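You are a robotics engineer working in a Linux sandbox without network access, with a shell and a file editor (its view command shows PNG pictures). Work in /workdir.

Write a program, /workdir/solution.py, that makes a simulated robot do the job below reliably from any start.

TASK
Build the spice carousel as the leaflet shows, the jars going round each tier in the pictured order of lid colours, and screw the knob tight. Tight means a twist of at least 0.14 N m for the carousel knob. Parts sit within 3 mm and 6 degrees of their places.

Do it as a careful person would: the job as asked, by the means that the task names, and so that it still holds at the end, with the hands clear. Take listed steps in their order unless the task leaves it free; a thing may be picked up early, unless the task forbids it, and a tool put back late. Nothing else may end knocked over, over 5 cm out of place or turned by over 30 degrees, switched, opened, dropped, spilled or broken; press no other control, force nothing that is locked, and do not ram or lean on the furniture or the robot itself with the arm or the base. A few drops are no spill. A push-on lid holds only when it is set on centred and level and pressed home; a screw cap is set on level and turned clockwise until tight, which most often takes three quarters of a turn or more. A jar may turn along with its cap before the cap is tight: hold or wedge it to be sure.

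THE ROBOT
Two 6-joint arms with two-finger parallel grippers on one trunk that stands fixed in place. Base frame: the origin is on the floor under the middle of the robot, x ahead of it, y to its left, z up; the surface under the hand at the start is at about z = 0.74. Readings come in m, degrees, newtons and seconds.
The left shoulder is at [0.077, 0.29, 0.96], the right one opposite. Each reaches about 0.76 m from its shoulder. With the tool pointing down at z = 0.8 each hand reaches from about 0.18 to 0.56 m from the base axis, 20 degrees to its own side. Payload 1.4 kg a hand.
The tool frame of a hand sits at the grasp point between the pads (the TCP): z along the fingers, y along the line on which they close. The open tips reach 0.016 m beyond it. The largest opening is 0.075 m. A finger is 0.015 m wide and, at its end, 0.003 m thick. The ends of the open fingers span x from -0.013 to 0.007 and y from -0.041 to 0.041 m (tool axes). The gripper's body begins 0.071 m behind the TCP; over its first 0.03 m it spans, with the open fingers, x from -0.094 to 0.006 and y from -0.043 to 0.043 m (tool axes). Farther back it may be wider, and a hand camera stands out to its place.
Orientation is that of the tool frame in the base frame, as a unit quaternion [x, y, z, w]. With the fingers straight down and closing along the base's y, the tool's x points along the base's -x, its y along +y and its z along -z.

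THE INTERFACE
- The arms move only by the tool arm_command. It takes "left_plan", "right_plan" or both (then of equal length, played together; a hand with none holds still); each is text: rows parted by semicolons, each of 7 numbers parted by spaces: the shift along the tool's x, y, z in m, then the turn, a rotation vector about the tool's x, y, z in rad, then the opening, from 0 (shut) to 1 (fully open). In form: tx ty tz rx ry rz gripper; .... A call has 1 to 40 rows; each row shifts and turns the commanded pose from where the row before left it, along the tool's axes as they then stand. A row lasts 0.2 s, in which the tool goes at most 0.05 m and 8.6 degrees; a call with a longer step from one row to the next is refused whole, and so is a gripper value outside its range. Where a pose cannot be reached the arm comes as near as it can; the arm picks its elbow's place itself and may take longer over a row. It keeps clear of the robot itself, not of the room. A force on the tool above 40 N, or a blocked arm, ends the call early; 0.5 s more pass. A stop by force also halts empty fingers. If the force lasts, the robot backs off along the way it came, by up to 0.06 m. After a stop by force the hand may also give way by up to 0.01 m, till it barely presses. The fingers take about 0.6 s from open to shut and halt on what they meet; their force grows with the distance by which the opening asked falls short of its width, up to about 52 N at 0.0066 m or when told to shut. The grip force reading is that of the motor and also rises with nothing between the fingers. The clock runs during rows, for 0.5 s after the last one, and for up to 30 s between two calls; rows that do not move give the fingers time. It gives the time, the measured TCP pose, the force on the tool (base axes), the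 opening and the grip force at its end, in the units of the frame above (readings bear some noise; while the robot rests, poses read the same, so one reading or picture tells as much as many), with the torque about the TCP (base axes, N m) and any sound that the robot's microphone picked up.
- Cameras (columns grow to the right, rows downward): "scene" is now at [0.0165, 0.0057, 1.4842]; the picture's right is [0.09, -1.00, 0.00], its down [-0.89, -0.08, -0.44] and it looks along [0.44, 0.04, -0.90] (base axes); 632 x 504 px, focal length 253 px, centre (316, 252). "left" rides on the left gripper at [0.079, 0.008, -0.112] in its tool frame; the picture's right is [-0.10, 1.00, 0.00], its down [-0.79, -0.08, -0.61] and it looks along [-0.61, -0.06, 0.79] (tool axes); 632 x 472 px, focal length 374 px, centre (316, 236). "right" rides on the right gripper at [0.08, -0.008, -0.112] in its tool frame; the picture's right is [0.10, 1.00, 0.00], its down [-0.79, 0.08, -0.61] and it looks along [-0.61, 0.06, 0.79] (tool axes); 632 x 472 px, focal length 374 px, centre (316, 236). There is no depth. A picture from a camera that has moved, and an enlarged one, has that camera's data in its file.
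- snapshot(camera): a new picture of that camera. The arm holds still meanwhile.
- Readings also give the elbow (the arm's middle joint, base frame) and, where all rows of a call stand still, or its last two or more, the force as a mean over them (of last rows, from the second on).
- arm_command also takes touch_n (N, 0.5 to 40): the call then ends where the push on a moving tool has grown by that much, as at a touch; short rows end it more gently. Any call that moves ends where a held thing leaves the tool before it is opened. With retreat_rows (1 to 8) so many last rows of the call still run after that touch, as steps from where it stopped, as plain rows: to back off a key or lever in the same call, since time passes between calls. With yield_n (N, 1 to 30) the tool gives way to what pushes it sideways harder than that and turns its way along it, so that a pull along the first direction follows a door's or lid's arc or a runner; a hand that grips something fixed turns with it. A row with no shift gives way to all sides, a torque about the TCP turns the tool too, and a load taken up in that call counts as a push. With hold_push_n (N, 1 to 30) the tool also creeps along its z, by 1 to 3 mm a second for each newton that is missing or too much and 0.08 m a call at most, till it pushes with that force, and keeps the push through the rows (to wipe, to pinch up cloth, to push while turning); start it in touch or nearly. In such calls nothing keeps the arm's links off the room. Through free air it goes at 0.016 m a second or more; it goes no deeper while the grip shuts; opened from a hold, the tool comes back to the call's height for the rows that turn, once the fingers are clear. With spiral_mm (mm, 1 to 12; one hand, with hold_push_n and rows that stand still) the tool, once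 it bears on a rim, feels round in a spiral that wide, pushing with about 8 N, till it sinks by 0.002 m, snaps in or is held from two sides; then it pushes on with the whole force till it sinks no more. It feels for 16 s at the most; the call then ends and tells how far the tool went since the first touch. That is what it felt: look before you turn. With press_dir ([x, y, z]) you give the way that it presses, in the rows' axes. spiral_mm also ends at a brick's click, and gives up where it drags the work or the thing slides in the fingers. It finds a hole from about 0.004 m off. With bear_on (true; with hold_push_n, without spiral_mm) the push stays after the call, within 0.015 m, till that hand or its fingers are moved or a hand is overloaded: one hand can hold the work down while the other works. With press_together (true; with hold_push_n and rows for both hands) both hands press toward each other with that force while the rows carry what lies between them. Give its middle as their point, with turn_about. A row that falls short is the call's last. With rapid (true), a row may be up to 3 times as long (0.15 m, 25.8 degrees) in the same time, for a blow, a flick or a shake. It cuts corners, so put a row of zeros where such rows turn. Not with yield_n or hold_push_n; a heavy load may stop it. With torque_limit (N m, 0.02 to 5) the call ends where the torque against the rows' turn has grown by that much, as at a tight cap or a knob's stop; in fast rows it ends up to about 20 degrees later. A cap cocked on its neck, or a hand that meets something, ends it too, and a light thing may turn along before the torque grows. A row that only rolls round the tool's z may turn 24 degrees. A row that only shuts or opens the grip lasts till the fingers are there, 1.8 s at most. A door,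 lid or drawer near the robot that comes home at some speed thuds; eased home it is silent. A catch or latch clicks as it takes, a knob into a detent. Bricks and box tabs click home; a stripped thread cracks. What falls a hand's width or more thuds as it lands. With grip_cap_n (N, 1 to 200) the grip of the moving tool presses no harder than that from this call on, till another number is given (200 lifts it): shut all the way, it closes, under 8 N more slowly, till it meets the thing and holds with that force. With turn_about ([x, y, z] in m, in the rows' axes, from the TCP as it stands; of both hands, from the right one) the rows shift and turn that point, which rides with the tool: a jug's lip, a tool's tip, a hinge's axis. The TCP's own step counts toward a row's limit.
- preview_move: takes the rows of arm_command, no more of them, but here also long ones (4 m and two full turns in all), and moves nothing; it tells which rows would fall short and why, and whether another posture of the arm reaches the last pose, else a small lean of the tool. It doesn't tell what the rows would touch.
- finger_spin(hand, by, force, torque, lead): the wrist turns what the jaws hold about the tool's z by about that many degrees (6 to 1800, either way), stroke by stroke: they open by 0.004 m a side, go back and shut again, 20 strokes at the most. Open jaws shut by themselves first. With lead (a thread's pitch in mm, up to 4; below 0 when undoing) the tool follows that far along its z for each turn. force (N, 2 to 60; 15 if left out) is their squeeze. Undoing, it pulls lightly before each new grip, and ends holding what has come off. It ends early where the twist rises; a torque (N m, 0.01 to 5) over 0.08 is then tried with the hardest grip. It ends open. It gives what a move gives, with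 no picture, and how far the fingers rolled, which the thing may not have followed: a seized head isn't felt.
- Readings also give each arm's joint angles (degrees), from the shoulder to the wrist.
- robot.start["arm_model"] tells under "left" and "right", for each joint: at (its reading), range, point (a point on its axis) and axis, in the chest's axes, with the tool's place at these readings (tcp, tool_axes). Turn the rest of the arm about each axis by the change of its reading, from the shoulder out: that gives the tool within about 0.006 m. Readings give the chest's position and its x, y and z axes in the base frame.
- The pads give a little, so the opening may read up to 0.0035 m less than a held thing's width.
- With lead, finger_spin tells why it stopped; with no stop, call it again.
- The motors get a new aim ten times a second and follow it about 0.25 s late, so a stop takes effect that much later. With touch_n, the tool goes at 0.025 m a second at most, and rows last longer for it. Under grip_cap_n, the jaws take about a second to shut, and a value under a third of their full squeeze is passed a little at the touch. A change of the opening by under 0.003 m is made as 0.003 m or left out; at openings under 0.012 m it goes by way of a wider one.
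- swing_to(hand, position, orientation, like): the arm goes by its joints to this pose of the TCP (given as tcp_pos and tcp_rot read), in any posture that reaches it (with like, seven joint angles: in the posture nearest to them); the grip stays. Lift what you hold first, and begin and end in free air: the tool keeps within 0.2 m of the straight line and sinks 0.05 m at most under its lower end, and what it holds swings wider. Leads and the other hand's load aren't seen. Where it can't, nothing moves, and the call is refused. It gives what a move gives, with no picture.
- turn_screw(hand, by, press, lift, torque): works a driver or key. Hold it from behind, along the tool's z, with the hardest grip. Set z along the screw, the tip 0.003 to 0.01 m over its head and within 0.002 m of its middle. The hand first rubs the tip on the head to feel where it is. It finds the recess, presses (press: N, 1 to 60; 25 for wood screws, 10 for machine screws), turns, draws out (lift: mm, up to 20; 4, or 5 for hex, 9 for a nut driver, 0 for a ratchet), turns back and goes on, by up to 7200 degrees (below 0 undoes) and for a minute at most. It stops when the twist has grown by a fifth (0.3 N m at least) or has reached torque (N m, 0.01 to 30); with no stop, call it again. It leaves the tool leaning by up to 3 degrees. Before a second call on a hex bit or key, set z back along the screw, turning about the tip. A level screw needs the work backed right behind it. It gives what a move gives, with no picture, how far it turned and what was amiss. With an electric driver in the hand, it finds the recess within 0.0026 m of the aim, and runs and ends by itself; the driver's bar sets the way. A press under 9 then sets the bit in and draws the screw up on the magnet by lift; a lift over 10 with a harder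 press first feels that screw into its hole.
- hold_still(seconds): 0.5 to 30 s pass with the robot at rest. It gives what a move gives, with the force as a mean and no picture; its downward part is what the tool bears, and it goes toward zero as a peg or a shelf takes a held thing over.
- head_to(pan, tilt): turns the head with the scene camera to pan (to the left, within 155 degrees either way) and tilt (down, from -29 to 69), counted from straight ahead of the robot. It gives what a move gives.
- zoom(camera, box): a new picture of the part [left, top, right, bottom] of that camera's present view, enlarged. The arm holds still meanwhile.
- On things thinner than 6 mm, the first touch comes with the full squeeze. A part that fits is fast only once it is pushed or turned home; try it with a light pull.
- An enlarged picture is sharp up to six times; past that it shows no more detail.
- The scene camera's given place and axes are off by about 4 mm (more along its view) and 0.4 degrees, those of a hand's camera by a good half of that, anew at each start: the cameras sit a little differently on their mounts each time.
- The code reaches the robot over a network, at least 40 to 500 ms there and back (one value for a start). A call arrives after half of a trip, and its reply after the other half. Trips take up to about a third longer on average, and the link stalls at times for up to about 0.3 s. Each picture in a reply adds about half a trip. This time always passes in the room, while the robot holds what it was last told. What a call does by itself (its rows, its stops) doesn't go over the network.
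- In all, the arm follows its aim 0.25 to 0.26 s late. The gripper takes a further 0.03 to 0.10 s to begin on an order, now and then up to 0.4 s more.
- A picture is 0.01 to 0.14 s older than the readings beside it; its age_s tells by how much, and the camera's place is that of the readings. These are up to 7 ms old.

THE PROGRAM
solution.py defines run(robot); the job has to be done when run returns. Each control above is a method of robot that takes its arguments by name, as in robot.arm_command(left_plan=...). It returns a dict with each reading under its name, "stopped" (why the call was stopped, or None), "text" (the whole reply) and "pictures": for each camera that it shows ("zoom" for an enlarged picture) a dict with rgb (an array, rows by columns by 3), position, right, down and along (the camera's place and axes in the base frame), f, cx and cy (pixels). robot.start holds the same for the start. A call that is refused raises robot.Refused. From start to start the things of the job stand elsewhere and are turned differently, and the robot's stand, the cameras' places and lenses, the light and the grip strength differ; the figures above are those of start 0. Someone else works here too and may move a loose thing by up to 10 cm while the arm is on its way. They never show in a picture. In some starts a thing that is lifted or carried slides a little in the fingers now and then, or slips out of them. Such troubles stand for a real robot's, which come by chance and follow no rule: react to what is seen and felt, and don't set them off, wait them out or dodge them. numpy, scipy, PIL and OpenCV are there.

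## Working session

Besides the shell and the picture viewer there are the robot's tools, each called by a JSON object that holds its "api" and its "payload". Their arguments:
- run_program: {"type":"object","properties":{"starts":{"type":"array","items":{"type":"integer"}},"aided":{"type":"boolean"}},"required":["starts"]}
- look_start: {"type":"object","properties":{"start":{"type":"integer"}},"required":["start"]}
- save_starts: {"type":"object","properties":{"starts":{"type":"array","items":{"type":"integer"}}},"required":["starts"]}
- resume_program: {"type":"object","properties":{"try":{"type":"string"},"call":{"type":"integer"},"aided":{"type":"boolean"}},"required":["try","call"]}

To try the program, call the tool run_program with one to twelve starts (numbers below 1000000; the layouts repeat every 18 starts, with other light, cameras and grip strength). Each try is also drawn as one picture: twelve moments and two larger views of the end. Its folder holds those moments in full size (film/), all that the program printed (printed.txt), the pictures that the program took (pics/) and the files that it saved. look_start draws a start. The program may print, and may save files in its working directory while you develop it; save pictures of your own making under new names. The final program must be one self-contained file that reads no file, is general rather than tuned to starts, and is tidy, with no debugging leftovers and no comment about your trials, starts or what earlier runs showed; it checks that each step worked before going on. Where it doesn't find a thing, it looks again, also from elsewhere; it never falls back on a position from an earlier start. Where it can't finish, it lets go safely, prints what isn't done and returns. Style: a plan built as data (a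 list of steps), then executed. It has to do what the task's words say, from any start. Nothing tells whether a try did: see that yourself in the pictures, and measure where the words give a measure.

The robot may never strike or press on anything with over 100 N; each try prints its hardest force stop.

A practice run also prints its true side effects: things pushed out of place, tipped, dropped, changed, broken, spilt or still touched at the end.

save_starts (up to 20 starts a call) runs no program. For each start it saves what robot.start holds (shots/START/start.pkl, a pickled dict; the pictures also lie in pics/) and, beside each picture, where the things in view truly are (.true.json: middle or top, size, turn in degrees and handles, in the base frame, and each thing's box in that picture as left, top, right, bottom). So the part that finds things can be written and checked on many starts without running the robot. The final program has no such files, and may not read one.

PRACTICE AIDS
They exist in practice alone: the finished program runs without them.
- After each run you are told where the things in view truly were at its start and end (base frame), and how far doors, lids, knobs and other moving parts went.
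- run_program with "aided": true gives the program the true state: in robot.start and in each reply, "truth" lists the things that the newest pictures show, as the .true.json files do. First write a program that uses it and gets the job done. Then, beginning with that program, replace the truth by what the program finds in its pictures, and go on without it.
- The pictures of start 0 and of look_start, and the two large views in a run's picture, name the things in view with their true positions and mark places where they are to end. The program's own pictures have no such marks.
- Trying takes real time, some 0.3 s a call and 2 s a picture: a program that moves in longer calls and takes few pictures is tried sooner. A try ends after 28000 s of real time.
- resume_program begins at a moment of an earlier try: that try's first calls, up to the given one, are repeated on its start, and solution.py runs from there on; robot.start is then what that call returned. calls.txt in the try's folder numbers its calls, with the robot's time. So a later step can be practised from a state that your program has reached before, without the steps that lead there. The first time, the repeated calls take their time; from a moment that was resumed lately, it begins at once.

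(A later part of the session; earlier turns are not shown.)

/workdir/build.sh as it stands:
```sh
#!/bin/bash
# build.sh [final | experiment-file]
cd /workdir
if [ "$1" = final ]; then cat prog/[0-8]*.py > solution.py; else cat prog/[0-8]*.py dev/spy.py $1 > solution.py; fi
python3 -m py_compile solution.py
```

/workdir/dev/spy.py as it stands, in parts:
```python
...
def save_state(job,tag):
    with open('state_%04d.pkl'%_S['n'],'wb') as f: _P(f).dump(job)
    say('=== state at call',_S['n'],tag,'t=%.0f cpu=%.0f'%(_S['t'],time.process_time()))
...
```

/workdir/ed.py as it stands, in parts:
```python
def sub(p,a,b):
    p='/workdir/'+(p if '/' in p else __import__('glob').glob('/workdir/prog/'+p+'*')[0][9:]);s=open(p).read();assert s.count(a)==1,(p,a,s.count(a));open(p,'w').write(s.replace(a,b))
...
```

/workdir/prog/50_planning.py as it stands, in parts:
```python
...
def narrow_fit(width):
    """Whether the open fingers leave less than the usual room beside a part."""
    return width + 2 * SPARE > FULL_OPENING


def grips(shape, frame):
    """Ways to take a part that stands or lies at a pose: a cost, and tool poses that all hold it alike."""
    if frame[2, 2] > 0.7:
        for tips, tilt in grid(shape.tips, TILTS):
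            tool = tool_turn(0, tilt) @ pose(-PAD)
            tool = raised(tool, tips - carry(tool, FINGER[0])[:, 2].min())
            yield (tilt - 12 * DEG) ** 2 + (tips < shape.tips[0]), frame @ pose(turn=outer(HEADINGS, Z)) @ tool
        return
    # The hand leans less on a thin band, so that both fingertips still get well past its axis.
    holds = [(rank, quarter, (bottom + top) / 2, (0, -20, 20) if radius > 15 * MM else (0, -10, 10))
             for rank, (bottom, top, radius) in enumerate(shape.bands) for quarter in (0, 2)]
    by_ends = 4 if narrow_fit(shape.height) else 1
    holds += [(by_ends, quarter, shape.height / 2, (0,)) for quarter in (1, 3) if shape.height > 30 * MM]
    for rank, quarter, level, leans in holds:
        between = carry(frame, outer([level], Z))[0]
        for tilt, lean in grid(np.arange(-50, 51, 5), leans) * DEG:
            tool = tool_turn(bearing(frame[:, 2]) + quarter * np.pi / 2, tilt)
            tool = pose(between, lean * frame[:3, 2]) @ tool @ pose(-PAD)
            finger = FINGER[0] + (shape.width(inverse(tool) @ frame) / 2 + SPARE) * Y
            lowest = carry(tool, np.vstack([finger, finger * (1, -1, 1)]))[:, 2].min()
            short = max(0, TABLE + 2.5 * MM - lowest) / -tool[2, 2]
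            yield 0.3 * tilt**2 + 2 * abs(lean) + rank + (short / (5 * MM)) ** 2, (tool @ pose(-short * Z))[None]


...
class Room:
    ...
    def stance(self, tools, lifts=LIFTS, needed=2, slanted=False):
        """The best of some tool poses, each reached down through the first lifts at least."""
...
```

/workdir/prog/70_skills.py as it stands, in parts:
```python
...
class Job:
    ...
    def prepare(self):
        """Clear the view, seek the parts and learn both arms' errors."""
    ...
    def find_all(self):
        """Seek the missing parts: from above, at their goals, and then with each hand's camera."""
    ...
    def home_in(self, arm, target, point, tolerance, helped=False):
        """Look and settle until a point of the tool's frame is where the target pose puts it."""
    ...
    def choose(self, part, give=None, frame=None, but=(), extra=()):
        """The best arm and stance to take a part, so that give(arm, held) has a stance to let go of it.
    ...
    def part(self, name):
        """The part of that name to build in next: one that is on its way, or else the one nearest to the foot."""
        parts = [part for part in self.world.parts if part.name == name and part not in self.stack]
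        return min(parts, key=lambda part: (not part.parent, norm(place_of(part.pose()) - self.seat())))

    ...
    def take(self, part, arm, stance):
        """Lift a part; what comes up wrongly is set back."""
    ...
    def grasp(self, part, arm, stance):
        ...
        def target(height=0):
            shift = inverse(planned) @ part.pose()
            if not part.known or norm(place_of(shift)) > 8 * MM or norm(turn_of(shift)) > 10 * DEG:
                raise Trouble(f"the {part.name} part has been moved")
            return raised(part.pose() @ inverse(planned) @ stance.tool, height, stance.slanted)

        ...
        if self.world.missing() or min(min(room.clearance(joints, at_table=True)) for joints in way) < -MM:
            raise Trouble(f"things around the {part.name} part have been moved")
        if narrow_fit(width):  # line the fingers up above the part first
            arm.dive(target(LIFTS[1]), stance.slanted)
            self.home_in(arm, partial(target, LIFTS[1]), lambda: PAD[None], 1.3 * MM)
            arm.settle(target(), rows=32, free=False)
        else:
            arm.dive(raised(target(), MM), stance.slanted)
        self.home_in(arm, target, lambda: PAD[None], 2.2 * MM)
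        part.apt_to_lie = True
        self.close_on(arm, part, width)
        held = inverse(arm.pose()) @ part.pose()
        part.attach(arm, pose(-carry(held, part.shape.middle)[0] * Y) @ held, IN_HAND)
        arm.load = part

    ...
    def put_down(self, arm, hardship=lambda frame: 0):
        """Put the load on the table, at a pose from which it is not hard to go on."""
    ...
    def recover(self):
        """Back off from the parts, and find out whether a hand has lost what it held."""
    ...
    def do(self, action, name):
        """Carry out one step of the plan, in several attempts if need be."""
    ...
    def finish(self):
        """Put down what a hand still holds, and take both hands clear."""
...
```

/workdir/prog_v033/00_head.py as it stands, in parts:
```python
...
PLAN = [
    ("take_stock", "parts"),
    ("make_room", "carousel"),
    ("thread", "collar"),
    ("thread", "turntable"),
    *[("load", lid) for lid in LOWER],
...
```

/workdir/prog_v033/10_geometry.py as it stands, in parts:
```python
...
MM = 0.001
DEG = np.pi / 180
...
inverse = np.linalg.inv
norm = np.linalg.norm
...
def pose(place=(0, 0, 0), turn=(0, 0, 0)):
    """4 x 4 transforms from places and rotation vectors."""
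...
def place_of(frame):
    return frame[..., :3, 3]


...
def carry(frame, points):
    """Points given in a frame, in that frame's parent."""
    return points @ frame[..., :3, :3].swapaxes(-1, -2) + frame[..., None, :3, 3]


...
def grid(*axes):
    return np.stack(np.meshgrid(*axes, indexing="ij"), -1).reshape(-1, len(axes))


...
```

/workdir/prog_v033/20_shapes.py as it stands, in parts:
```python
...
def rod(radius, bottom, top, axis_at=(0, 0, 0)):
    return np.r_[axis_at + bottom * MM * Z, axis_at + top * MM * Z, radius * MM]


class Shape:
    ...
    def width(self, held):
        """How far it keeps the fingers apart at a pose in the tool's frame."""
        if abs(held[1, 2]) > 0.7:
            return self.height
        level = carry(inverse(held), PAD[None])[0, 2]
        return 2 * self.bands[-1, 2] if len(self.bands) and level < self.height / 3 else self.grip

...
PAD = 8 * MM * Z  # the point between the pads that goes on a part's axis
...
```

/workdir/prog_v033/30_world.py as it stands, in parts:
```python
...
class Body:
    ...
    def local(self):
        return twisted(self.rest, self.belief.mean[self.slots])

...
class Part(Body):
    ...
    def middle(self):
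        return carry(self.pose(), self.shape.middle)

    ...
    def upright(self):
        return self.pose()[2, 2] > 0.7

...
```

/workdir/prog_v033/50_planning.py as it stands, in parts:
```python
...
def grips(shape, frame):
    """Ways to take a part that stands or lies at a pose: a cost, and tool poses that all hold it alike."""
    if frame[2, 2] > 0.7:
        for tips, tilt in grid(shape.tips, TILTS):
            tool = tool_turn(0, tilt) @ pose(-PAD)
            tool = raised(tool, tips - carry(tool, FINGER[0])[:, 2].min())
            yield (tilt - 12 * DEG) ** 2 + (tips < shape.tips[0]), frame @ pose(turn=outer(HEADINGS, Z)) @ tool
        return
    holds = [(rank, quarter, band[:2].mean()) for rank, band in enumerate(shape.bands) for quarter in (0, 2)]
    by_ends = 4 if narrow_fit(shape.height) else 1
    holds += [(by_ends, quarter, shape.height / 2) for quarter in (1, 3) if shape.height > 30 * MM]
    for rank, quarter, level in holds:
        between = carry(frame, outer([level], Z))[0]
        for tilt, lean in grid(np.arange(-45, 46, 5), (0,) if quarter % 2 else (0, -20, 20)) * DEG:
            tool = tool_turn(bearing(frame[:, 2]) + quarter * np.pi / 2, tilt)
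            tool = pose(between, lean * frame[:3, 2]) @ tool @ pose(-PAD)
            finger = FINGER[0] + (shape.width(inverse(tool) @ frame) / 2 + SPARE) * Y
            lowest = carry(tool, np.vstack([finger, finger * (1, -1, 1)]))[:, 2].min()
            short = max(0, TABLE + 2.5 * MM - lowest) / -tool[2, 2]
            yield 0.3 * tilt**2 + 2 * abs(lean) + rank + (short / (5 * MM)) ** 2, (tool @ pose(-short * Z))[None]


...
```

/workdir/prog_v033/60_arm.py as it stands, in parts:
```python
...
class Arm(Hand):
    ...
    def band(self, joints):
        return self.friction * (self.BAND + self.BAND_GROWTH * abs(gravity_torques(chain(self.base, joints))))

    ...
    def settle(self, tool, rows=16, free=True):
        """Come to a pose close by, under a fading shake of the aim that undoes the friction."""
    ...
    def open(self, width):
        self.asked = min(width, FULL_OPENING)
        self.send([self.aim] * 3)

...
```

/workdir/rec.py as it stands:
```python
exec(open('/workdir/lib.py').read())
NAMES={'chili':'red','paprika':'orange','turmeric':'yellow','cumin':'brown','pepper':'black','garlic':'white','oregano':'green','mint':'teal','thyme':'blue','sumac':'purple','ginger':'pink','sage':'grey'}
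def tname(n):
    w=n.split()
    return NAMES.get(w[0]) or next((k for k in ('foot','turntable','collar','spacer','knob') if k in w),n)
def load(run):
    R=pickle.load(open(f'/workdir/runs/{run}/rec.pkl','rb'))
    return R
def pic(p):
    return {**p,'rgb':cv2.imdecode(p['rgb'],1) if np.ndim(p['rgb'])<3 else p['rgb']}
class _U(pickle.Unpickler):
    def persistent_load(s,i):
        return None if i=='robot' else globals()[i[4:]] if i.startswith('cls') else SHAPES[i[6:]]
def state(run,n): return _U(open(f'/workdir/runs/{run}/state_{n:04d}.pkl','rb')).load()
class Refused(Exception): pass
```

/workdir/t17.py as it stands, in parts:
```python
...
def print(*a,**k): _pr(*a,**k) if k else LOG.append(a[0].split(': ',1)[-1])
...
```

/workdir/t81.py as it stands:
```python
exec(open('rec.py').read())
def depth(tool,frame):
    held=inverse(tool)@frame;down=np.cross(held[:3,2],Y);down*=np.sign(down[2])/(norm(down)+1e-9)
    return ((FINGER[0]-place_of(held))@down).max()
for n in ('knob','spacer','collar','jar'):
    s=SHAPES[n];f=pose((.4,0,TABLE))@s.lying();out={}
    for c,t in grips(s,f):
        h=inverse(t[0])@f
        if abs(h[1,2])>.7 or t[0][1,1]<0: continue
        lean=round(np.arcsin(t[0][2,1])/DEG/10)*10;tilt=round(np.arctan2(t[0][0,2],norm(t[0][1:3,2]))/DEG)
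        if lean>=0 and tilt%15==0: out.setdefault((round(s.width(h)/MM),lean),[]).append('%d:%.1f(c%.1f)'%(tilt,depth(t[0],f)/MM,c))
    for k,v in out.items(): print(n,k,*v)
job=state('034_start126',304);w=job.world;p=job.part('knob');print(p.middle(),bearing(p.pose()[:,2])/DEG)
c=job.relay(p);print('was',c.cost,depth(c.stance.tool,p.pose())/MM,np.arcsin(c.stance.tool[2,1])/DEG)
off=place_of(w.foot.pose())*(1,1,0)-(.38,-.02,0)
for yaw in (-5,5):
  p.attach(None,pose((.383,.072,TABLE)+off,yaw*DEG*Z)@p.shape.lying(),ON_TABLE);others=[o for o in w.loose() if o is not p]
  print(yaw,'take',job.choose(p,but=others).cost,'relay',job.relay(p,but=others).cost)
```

```bash
cd /workdir && cat prog/60_arm.py; grep -n "def raised" -A8 prog/10_geometry.py; ls dev; cat dev/x14.py dev/x9.py
```

```text
# ---------------------------------------------------------------------------- moving an arm

WARNINGS = ("out of reach", "leant on something")  # in a reply, these count as a stop


def posture_read(hand, reply):
    """The joints from a reply, their coarse angles refined by the tool's pose."""
    swing, shoulder, _, elbow, pitch, bend, roll = reply[f"{hand.side}_joint angles"]
    sign = hand.sign
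    joints = np.array([-sign * swing, shoulder, elbow - 90, pitch - 90, sign * (bend - 90), sign * roll]) * DEG
    tool = pose(reply[f"{hand.side}_tcp_pos"], Rotation.from_quat(reply[f"{hand.side}_tcp_rot"]).as_rotvec())
    frames = chain(hand.base, joints)
    miss = np.r_[place_of(tool) - place_of(frames[6]), turn_of(tool @ inverse(frames[6]))]
    weight = 0.04 * DEG / spread(0.1, 0.05)
    slopes = joint_twists(frames, place_of(tool)) * weight[:, None]
    return joints + np.linalg.solve(slopes.T @ slopes + np.eye(6), slopes.T @ (miss * weight))


class Arm(Hand):
    """Moves an arm whose joints stick until the aim leads them by their friction band."""

    BAND = np.array([0.5, 0.35, 0.5, 0.85, 0.75, 0.87]) * DEG
    BAND_GROWTH = np.array([0, 0.125, 0.11, 0.35, 1, 0]) * DEG  # for each N m that the joint bears
    SOFTNESS = np.repeat([0.72, 5.7], 3) * DEG  # for each N m
    SHAKE = np.array([1, 1, -1, 1, 1, 1])  # with these signs a shake moves the fingertips least

    def __init__(self, robot, world, side):
        super().__init__(world.belief, side)
        self.robot, self.world = robot, world
        self.load = None  # the part in the hand
        self.way_out = None  # among the parts: the height that the tool has to rise to first, and whether slanted
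        self.friction = np.ones(6)  # of this arm, relative to the usual
        self.bias, self.asked = np.zeros(6), FULL_OPENING
        self.read(robot.start)
        self.aim = self.joints
        mount = inverse(chain(self.base, self.joints)[6]) @ camera_pose(robot.start["pictures"][side])
        self.camera = Body(world.belief, self, mount, spread(2, 0.2))
        self.parked = np.array([50 * self.sign, -12, 12, -8, 0, 0]) * DEG

    def read(self, reply):
        self.joints, self.opening = posture_read(self, reply), reply[f"{self.side}_width"]
        self.belief.forget(self.play, self.PLAY)

    def band(self, joints):
        return self.friction * (self.BAND + self.BAND_GROWTH * abs(gravity_torques(chain(self.base, joints))))

    def droop(self, joints):
        """How far beyond their aim the joints come to rest under the arm's and the load's weight."""
        frames, weight = chain(self.base, joints), self.load.shape.weight if self.load else 0
        lift = joint_twists(frames, place_of(frames[..., 6:, :, :]))[..., 2, :]
        return self.bias + self.SOFTNESS * (0.04 * gravity_torques(frames) - weight * lift)

    def anchor(self, joints):
        """Give the motors an absolute aim, close to where they are, for the rows to count from."""
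        self.aim = self.allowed(joints)
        tool = chain(self.base, self.aim)[6]
        turn = Rotation.from_matrix(tool[:3, :3]).as_quat()
        try:
            self.read(self.robot.swing_to(hand=self.side, position=place_of(tool).tolist(), orientation=turn.tolist()))
        except self.robot.Refused:
            pass

    def allowed(self, aim):
        """The nearest aim that the controller follows without falling short."""
        gap, way = self.keep_out(aim, self.skin(max(self.opening, self.asked)))
        shifted = solve_joints(self.base, pose(-gap * way) @ chain(self.base, aim)[6]) if gap < 0 else aim
        return np.clip(aim if np.isnan(shifted).any() else shifted, LOWEST + DEG / 2, HIGHEST - DEG / 2)

    def send(self, aims, **options):
        """Play one row for each aim, or more where a row would be too long."""
        longest = spread(48, 8.3)[2:4] * (2.9 if options.get("rapid") else 1)
        rows = []
        for aim in map(self.allowed, aims):
            for count in range(2, 99):
                tools = chain(self.base, np.linspace(self.aim, aim, count))[:, 6]
                steps = inverse(tools[:-1]) @ tools[1:]
                steps = np.c_[place_of(steps), turn_of(steps)]
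                if (norm(steps.reshape(-1, 2, 3), axis=2) < longest).all():
                    break
            rows += [" ".join(f"{x:.7f}" for x in (*step, self.asked / FULL_OPENING)) for step in steps]
            self.aim = aim
        for first in range(0, len(rows), 40):
            try:
                reply = self.robot.arm_command(**{f"{self.side}_plan": ";".join(rows[first:first + 40])}, **options)
                self.read(reply)
                stop = reply["stopped"] or " ".join(words for words in WARNINGS if words in reply["text"])
            except self.robot.Refused as refusal:
                stop = str(refusal)
            if stop:
                self.anchor(self.joints)
                if "torque grew" in stop:
                    raise Tight(-reply[f"{self.side}_torque"][2])
                raise Trouble(f"the {self.side} arm was stopped: {stop}")

    def follow(self, path, pace, free=True, **options):
        """Go through postures at a pace (m for each row), each joint led by its friction band."""
        places = place_of(chain(self.base, path)[:, 6])
        steps = np.maximum(norm(np.diff(places, axis=0), axis=1), 0.25 * abs(np.diff(path, axis=0)).max(1))
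        way = np.r_[0, np.cumsum(steps + 1e-9)]
        marks = way[-1] * (1 - np.cos(np.linspace(0, np.pi, 3 + int(way[-1] / pace)))) / 2
        postures = np.column_stack([np.interp(marks, way, angles) for angles in path.T])
        reached, lead, aims = path[0].copy(), np.zeros(6), postures - self.droop(postures)
        for i in range(1, len(postures)):
            ahead = postures[min(i + 1, len(postures) - 1)]
            moving = abs(ahead - reached) > 0.15 * DEG
            lead[moving], reached[moving] = np.sign(ahead - reached)[moving], postures[i, moving]
            aims[i] += lead * self.band(postures[i])
        self.send([*aims[1:], aims[-1], aims[-1], path[-1] - self.droop(path[-1])], **options)
        if free:
            sure = lead * (path[-1] - postures[len(postures) // 2]) > 1.5 * DEG
            lag = lead * (path[-1] - self.joints) / self.band(path[-1])
            self.friction = (self.friction * (1 + 0.15 * sure * lag.clip(-1, 1))).clip(0.5, 1.8)

    def travel(self, goal):
        """Go to a posture by a way that is clear."""
        path = Room(self.world, self, max(self.opening, self.asked), self.load).path(goal)
        self.bias = np.zeros(6)
        self.belief.loosen(self.offsets, self.PLAY / 3)
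        self.follow(path, 0.03)
        self.anchor(self.aim)

    def posture(self, tool):
        joints = self.solve(tool)
        if np.min(slack(joints)) < DEG:
            raise Trouble("a pose is out of reach")
        return joints

    def glide(self, tool, pace=0.012, free=True):
        """Take the tool along a straight line."""
        here = self.pose()
        twist = np.r_[place_of(tool) - place_of(here), turn_of(tool @ inverse(here))]
        path = self.posture(twisted(here, outer(np.linspace(0, 1, 12)[1:], twist)))
        self.follow(np.vstack([self.joints, path]), pace, free)

    def dive(self, tool, slanted=False):
        """Go down among the parts."""
        self.way_out = self.pose()[2, 3], slanted
        self.glide(tool)

    def rise(self):
        """Come up from among the parts."""
        if self.way_out:
            here, (height, slanted) = self.pose(), self.way_out
            tools = raised(here, np.linspace(0, max(0, height - here[2, 3]), 9), slanted)
            reached = np.cumprod(slack(self.solve(tools)) > 1.5 * DEG).sum()
            if reached > 1:
                self.glide(tools[reached - 1])
            self.way_out = None

    def settle(self, tool, rows=16, free=True):
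        """Come to a pose close by, under a fading shake of the aim that undoes the friction."""
        if free:
            self.anchor(self.aim)
        goal = self.posture(tool)
        band, droop = self.band(goal), self.droop(goal)
        centres = goal + outer(np.linspace(1, -1, rows).clip(0), self.joints - goal) * (not free)
        shake = np.linspace(1.55, 0.7, rows) * np.resize([1, 1, -1, -1], rows)
        self.send([*(centres - droop + outer(shake, self.SHAKE * band)), goal - droop], rapid=True)
        if free:
            self.bias = (self.bias + 0.5 * (self.joints - goal)).clip(-band / 3, band / 3)

    def open(self, width):
        self.asked = min(width, FULL_OPENING)
        self.send([self.aim] * 3)

    def shut(self, force):
        self.asked = 0
        self.send([self.aim] * 5, grip_cap_n=force)

41:def raised(frame, height, slanted=False):
42-    """A frame moved up by a height: straight, or slanted along its own z."""
43-    way = frame[..., :3, 2] / frame[..., 2:3, 2] if slanted else Z
44-    return pose(np.asarray(height)[..., None] * way) @ frame
45-
46-
47-def bearing(vector):
48-    return np.arctan2(vector[..., 1], vector[..., 0])
49-
spy.py
x1.py
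x10.py
x11.py
x12.py
x13.py
x14.py
x2.py
x3.py
x4.py
x5.py
x6.py
x7.py
x8.py
x9.py
def experiment(robot):
    global ATTEMPTS
    job=Job(robot);job.prepare()
    for step in PLAN[:14]: job.do(*step)
    ATTEMPTS=2
    try: job.do(*PLAN[14])
    except Trouble as e: print(e)
    save_state(job,'end')
def experiment(robot):
    R=np.random.default_rng(int(abs(robot.start['left_tcp_pos'][0])*1e4)+int(abs(robot.start['right_tcp_pos'][1])*1e4))
    plain=Job.take;done=set()
    def take(job,part,arm,stance):
        if part in done or R.random()>.22: return plain(job,part,arm,stance)
        done.add(part);job.grasp(part,arm,stance)
        h=min(R.uniform(.04,.08),stance.lift);tool=raised(arm.pose(),h,stance.slanted)
        arm.glide(tool)
        if part.name!='turntable' and part.upright() and R.random()<.7:
            try: arm.glide(tool@pose(turn=R.choice([-1,1])*22*DEG*Y))
            except Trouble: pass
        arm.open(part.width()+14*MM)
        raise Trouble('FORCED DROP of %s from %.0f mm'%(part.name,h/MM))
    Job.take=take
    _real_run(robot)
```

```bash
cd /workdir && cat ed.py dev/spy.py && cat /tmp/a.txt && cat > e1.py <<'E'
from ed import *
sub('50','''    # The hand leans less on a thin band, so that both fingertips still get well past its axis.
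    holds = [(rank, quarter, (bottom + top) / 2, (0, -20, 20) if radius > 15 * MM else (0, -10, 10))
             for rank, (bottom, top, radius) in enumerate(shape.bands) for quarter in (0, 2)]
    by_ends = 4 if narrow_fit(shape.height) else 1
    holds += [(by_ends, quarter, shape.height / 2, (0,)) for quarter in (1, 3) if shape.height > 30 * MM]
    for rank, quarter, level, leans in holds:
''','''    holds = [(rank, quarter, band[:2].mean()) for rank, band in enumerate(shape.bands) for quarter in (0, 2)]
    by_ends = 4 if narrow_fit(shape.height) else 1
    holds += [(by_ends, quarter, shape.height / 2) for quarter in (1, 3) if shape.height > 30 * MM]
    for rank, quarter, level in holds:
''')
sub('50','''grid(np.arange(-50, 51, 5), leans) * DEG''','''grid(np.arange(-50, 51, 5), (0,) if quarter % 2 else (0, -10, 10, -20, 20)) * DEG''')
sub('70','''        self.home_in(arm, target, lambda: PAD[None], 2.2 * MM)
        part.apt_to_lie = True
''','''        self.home_in(arm, target, lambda: PAD[None], 2.2 * MM)
        if abs(stance.tool[2, 1]) > 0.1:  # half shut, a leaning hand gets its fingertips farther round the part
            arm.open(width + 6 * MM)
            arm.settle(target() @ pose(4 * MM * Z), free=False)
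        part.apt_to_lie = True
''')
E
python3 e1.py && python3 t81.py
```

```text
def sub(p,a,b):
    p='/workdir/'+(p if '/' in p else __import__('glob').glob('/workdir/prog/'+p+'*')[0][9:]);s=open(p).read();assert s.count(a)==1,(p,a,s.count(a));open(p,'w').write(s.replace(a,b))
def between(p,a,b,new):
    p='/workdir/'+(p if '/' in p else __import__('glob').glob('/workdir/prog/'+p+'*')[0][9:]);s=open(p).read();assert s.count(a)==1,(p,a,s.count(a));i=s.index(a);j=s.index(b,i) if b else len(s);open(p,'w').write(s[:i]+new+s[j:])


# ======================================================================== development harness
import pickle, time, traceback, json, os
np.set_printoptions(precision=2, suppress=True, linewidth=200)
_NAMES={'chili':'red','paprika':'orange','turmeric':'yellow','cumin':'brown','pepper':'black','garlic':'white','oregano':'green','mint':'teal','thyme':'blue','sumac':'purple','ginger':'pink','sage':'grey'}
def _name(n):
    w=n.split()
    return _NAMES.get(w[0]) or next((k for k in ('foot','turntable','collar','spacer','knob') if k in w),n)
_LOG=open('dev.txt','w');_S=dict(n=0,t=0,truth=[],rec=[])
def say(*a): print(*a,file=_LOG,flush=True)
class Spy:
    def __init__(s,r): s._r=r;s.start=r.start;s.Refused=r.Refused
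    def __getattr__(s,name):
        f=getattr(s._r,name)
        def call(**k):
            _S['n']+=1
            try: r=f(**k)
            except s.Refused as e: say('#%d %s REFUSED %s'%(_S['n'],name,e));raise
            _S['t']=r.get('time_s',_S['t'])
            if r.get('truth'): _S['truth']=r['truth'];_S['tn']=_S['n']
            _S['rec'].append((_S['n'],name,k,{**r,'pictures':{c:{**p,'rgb':cv2.imencode('.jpg',np.asarray(p['rgb']),[1,97,cv2.IMWRITE_JPEG_SAMPLING_FACTOR,cv2.IMWRITE_JPEG_SAMPLING_FACTOR_444])[1]} for c,p in r.get('pictures',{}).items()}}))
            for l in r.get('text','').split('\n'):
                if 'leant' in l: print('LEANT',_S['n'],l)
            if name not in('snapshot','zoom'):
                h=k.get('hand') or ('left' if 'left_plan' in k else 'right')
                o={a:(b.count(';')+1 if a.endswith('plan') else b) for a,b in k.items() if a not in('position','orientation')}
                x={a:b for a,b in r.items() if b and not a.startswith(('left_','right_','chest','head','time_s','text','pictures','truth','left joints','right joints'))}
                say('#%d %.1fs %s %s F%s T%s w%.1f g%.0f'%(_S['n'],_S['t'],name,o,r.get(h+'_wrist_force'),r.get(h+'_torque'),r.get(h+'_width',0)/MM,r.get(h+'_finger_force',0)),x or '')
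            return r
        return call
def _overlay(v,parts,grades):
    im=(np.clip(v.image*.62,0,1)**.8*255).astype(np.uint8);sc=1.5 if im.shape[1]<1000 else 1
    if sc!=1: im=cv2.resize(im,None,fx=sc,fy=sc,interpolation=cv2.INTER_CUBIC)
    for p in parts:
        u,n,s=v.edges([p],np.zeros(6))
        for x in u: cv2.circle(im,tuple(((x+.5)*sc*16-8).astype(int)),14,(0,255,0) if grades.get(p,1)>SEEN else (255,0,255),-1,cv2.LINE_AA,4)
        if len(u): cv2.putText(im,p.name+(' %.2f'%grades[p] if p in grades else ''),tuple((u.max(0)*sc).astype(int)),0,.45,(0,0,255),1)
    return im
def _truth_of(p):
    T=_S['truth'];T=T['things'] if isinstance(T,dict) else T
    c=[t for t in T if _name(t['name'])==p.name]
    return min(c,key=lambda t:norm(p.middle()[0]-t['centre'])) if c else None
def _wrap(cls,name,after=None,before=None):
    f=getattr(cls,name)
    def g(self,*a,**k):
        if before: before(self,*a,**k)
        r=f(self,*a,**k)
        if after: after(self,r,*a,**k)
        return r
    setattr(cls,name,g)
def _after_take_in(world,grades,view,*a,**k):
    job=_S['job'];grades=grades or {}
    cam=view.camera.parent.side if view.camera.parent else 'scene'
    cv2.imwrite('ov_%04d.jpg'%_S['n'],_overlay(view,job.world.known(),grades)[...,::-1],[1,80])
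    say('#%d view %s:'%(_S['n'],cam),' '.join('%s %.2f'%(p.name,g) for p,g in grades.items()),'| missing',[p.name for p in job.world.missing()])
    if _S.get('tn')==_S['n']:
        out=[]
        for p in [job.world.foot]+[a.load for a in job.arms if a.load]+[_S.get('part')]:
            t=p and _truth_of(p)
            if t and p.name not in [o[0] for o in out]: out.append((p.name,(p.middle()[0]-t['centre'])/MM,'tilt %.1f/%s'%(np.arccos(p.pose()[2,2].clip(-1,1))/DEG,t['tilt']),t['centre'],t['yaw']))
        say('      belief-truth',*[x for o in out for x in o])
_plain_check=World.check
def _check(w,v):
    g=_plain_check(w,v);_S['checks']=_S.get('checks',0)+1
    if not v.camera.parent: _after_take_in(w,g,v)
    return g
World.check=_check
_wrap(World,'check_from_hand',lambda w,g,v:(_after_take_in(w,g,v),_S['checks']>1 and say('      REALIGN tries',_S['checks'])),lambda w,v:_S.update(checks=0))
def _before_search(w,v): _S['miss']=w.missing()
def _after_search(w,r,v):
    if _S['miss']:
        say('#%d search found'%_S['n'],[(p.name,(place_of(p.pose())[:2]/MM).round().tolist(),'' if p.upright() else 'lying') for p in _S['miss'] if p.known],'missing',[p.name for p in w.missing()])
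        cv2.imwrite('ov_%04ds.jpg'%_S['n'],_overlay(v,w.known(),{})[...,::-1],[1,80])
_wrap(World,'search',_after_search,_before_search)
_wrap(View,'leaflet',lambda v,r:say('leaflet',r[0],place_of(r[1]),turn_of(r[1])/DEG))
_wrap(Job,'prepare',before=lambda job:_S.update(job=job))
_print=print
def print(*a,**k):
    _print(*a,**k)
    if 'file' not in k: say('PRINT',*a)
_wrap(Arm,'follow',lambda a,r,path,*x,**k:say('      follow',a.side,'q',a.joints/DEG,'err',(a.joints-path[-1])/DEG,'mm',(place_of(chain(a.base,a.joints)[6])-place_of(chain(a.base,path[-1])[6]))/MM,'fric',a.friction))
_wrap(Arm,'settle',lambda a,r,tool,*x,**k:say('      settle',a.side,'err',(a.joints-a.solve(tool))/DEG,'mm',(place_of(a.pose())-place_of(tool))/MM,'bias',a.bias/DEG))
def _after_choose(job,c,part,*a,**k):
    _S['part']=part
    say('   choice',part.name,c.arm and '%s cost %.2f tilt %.0f head %.0f lift %.0f'%(c.arm.side,c.cost,np.arcsin(-c.stance.tool[2,0])/DEG,heading_of(c.stance.tool)/DEG,c.stance.lift/MM))
def _before_take(job,part,arm,st):
    _S['part']=part
    say('   choice',part.name,'%s cost %.2f tilt %.0f head %.0f lift %.0f slant %d'%(arm.side,st.cost,np.arcsin(-st.tool[2,0])/DEG,heading_of(st.tool)/DEG,st.lift/MM,st.slanted),'at',place_of(part.pose())/MM)
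_wrap(Job,'grasp',before=_before_take)
_wrap(Job,'spin',before=lambda job,tier,turn:say('   SPIN %.0f'%(turn/DEG)))
_wrap(Job,'bring',before=lambda job,arm,st,*a,**k:say('   bring cost %.2f tilt %.0f head %.0f lift %.0f'%(st.cost,np.arcsin(-st.tool[2,0])/DEG,heading_of(st.tool)/DEG,st.lift/MM),'to',place_of(st.tool@arm.load.local())/MM))
class _P(pickle.Pickler):
    def persistent_id(s,o):
        if isinstance(o,Spy): return 'robot'
        if isinstance(o,type) and globals().get(o.__name__) is o: return 'cls '+o.__name__
        if isinstance(o,Shape): return 'shape '+next(k for k,v in SHAPES.items() if v is o)
class _U(pickle.Unpickler):
    def persistent_load(s,i):
        return s.robot if i=='robot' else globals()[i[4:]] if i.startswith('cls') else SHAPES[i[6:]]
def save_state(job,tag):
    with open('state_%04d.pkl'%_S['n'],'wb') as f: _P(f).dump(job)
    say('=== state at call',_S['n'],tag,'t=%.0f cpu=%.0f'%(_S['t'],time.process_time()))
def load_state(spy,path):
    u=_U(open(path,'rb'));u.robot=spy;_S['n']=int(path[-8:-4]);_S['job']=u.load();return _S['job']
_wrap(Job,'do',before=lambda job,*a:save_state(job,a))
_real_run=run
def run(robot):
    spy=Spy(robot)
    try: (globals().get('experiment') or _real_run)(spy)
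    except Exception:
        say(traceback.format_exc());print(traceback.format_exc().splitlines()[-1])
    finally:
        pickle.dump([(0,'start',{},robot.start)]+_S['rec'],open('rec.pkl','wb'));print('calls',_S['n'],'t',_S['t'],'cpu %.0f'%time.process_time())
2 | 0 | 45s | carousel  4s: orange r 0.1 t50 h50 l90, put standing [ 0.34 -0.01] | teal [0.612 0.095] 13s: spin 80, purple r 1.5 t60 h-30 l90
3 | 0 | 50s | purple [ 0.386 -0.182] 8s: path 3s
4 | 0 | 39s | carousel  5s: purple l 0.1 t35 h-30 l90, put standing [0.5  0.23]
5 | 0 | 33s
6 | 0 | 46s
knob (33, 0) -45:12.0(c0.2) -30:11.8(c0.1) -15:10.8(c0.0) 0:9.1(c0.0) 15:8.9(c0.0) 30:10.1(c0.1) 45:10.6(c0.2)
knob (33, 10) -45:10.4(c0.8) -30:10.6(c0.5) -15:10.8(c0.4) 0:9.1(c0.3) 15:8.9(c0.4) 30:9.8(c0.4) 45:10.1(c0.6)
knob (33, 20) -45:6.6(c4.0) -30:6.6(c2.5) -15:6.7(c1.5) 0:6.8(c0.9) 15:4.9(c1.3) 30:5.1(c2.0) 45:5.2(c2.8)
knob (24, 0) -45:10.5(c1.4) -30:10.8(c1.2) -15:10.8(c1.0) 0:9.1(c1.0) 15:8.9(c1.0) 30:10.0(c1.1) 45:10.3(c1.2)
knob (24, 10) -45:7.2(c4.0) -30:7.3(c2.7) -15:7.4(c1.9) 0:7.5(c1.4) 15:5.7(c1.8) 30:5.9(c2.3) 45:6.0(c2.9)
knob (24, 20) -45:4.0(c8.7) -30:3.9(c5.8) -15:3.8(c4.0) 0:3.8(c2.8) 15:1.8(c3.7) 30:1.8(c5.0) 45:1.7(c6.9)
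spacer (24, 0) -45:9.4(c0.7) -30:9.4(c0.3) -15:9.4(c0.0) 0:8.0(c0.0) 15:9.4(c0.0) 30:9.4(c0.1) 45:9.4(c0.3)
spacer (24, 10) -45:5.5(c3.9) -30:5.5(c2.3) -15:5.5(c1.3) 0:5.5(c0.6) 15:5.5(c1.1) 30:5.5(c1.7) 45:5.5(c2.6)
spacer (24, 20) -45:1.7(c9.5) -30:1.7(c5.9) -15:1.7(c3.7) 0:1.7(c2.3) 15:1.7(c3.4) 30:1.7(c4.9) 45:1.7(c7.3)
collar (28, 0) -45:11.3(c0.2) -30:11.3(c0.1) -15:10.1(c0.0) 0:8.0(c0.0) 15:9.5(c0.0) 30:10.4(c0.1) 45:10.6(c0.2)
collar (28, 10) -45:7.1(c2.5) -30:7.1(c1.4) -15:7.1(c0.7) 0:7.1(c0.4) 15:7.1(c0.6) 30:7.1(c1.0) 45:7.1(c1.5)
collar (28, 20) -45:3.0(c7.4) -30:3.0(c4.6) -15:3.0(c2.9) 0:3.0(c1.7) 15:3.0(c2.6) 30:3.0(c3.7) 45:3.0(c5.5)
jar (39, 0) -45:12.0(c0.2) -30:11.5(c0.1) -15:10.1(c0.0) 0:8.1(c0.0) 15:9.5(c0.0) 30:10.4(c0.1) 45:10.6(c0.2) -45:12.0(c1.2) -30:11.5(c1.1) -15:10.1(c1.0) 0:8.1(c1.0) 15:9.5(c1.0) 30:10.4(c1.1) 45:10.6(c1.2)
jar (39, 10) -45:12.0(c0.5) -30:11.5(c0.4) -15:10.1(c0.4) 0:8.1(c0.3) 15:9.5(c0.4) 30:10.4(c0.4) 45:10.6(c0.5) -45:11.6(c1.5) -30:11.5(c1.4) -15:10.1(c1.4) 0:8.1(c1.3) 15:9.5(c1.4) 30:10.4(c1.4) 45:10.6(c1.5)
jar (39, 20) -45:7.2(c2.8) -30:7.2(c1.8) -15:7.2(c1.1) 0:7.2(c0.7) 15:7.1(c1.0) 30:7.1(c1.4) 45:7.1(c1.9) -45:6.8(c4.1) -30:6.8(c3.0) -15:6.8(c2.2) 0:6.8(c1.8) 15:6.6(c2.1)
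jar (38, 20) 30:6.7(c2.5) 45:6.7(c3.1)
[[0.375 0.103 0.755]] 15.15134432436902
was 6.035434864826611 5.645047302972363 -9.92084317497708
-5 take 2.4436352288874916 relay 4.455057783915785
5 take 3.919027730617276 relay 5.929416612243958
```

```bash
cd /workdir && cat > e1.py <<'E'
from ed import *
sub('70','''        if abs(stance.tool[2, 1]) > 0.1:  # half shut, a leaning hand gets its fingertips farther round the part
            arm.open(width + 6 * MM)
''','''        if norm(carry(inverse(planned) @ stance.tool, PAD[None])[0, :2]) > 2 * MM:
            # The table keeps the open fingers short of the part's axis; half shut, they get farther round it.
            arm.open(width + 6 * MM)
''')
E
python3 e1.py && cat > dev/x15.py <<'E'
def experiment(robot):
    job=Job(robot);job.prepare();job.do(*PLAN[0]);kn=job.part('knob');save_state(job,'ready')
    for attempt in range(3):
        try:
            if attempt: job.recover();job.find_all()
            carousel = rod(85, 0, 195, place_of(job.world.foot.pose()))
            c=job.choose(kn,partial(job.on_table,kn),extra=[carousel]);f=kn.pose()
            if not c.arm: print('no grip',kn.middle());return
            t=c.stance.tool;h=inverse(t)@f
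            print('knob',kn.middle()/MM,'cost %.1f w %.0f lean %.0f tilt %.0f short %.1f'%(c.cost,kn.shape.width(h)/MM,np.arcsin(t[2,1])/DEG,np.arcsin(-t[2,0])/DEG,norm(carry(inverse(h),PAD[None])[0,:2])/MM))
            job.take(kn,c.arm,c.stance)
            print('held: short %.1f'%(norm(carry(inverse(kn.local()),PAD[None])[0,:2])/MM),'opening %.1f'%(c.arm.opening/MM))
            job.put_down(c.arm);print('put',kn.upright());break
        except Trouble as e: print(e)
    job.finish()
E
./build.sh dev/x15.py; cat /tmp/a.txt; ps aux | grep t17 | head -3
```

```text
2 | 0 | 45s | carousel  4s: orange r 0.1 t50 h50 l90, put standing [ 0.34 -0.01] | teal [0.612 0.095] 13s: spin 80, purple r 1.5 t60 h-30 l90
3 | 0 | 50s | purple [ 0.386 -0.182] 8s: path 3s
4 | 0 | 39s | carousel  5s: purple l 0.1 t35 h-30 l90, put standing [0.5  0.23]
5 | 0 | 33s
6 | 0 | 46s
7 | 0 | 62s | blue [ 0.568 -0.156] 14s: spin 80, pink l 1.2 t45 h-50 l90 | teal [0.695 0.247] 14s: spin 80, blue l 1.3 t40 h-100 l30
agent    13061  0.0  0.0   4320  2688 ?        S    06:35   0:00 grep t17
```

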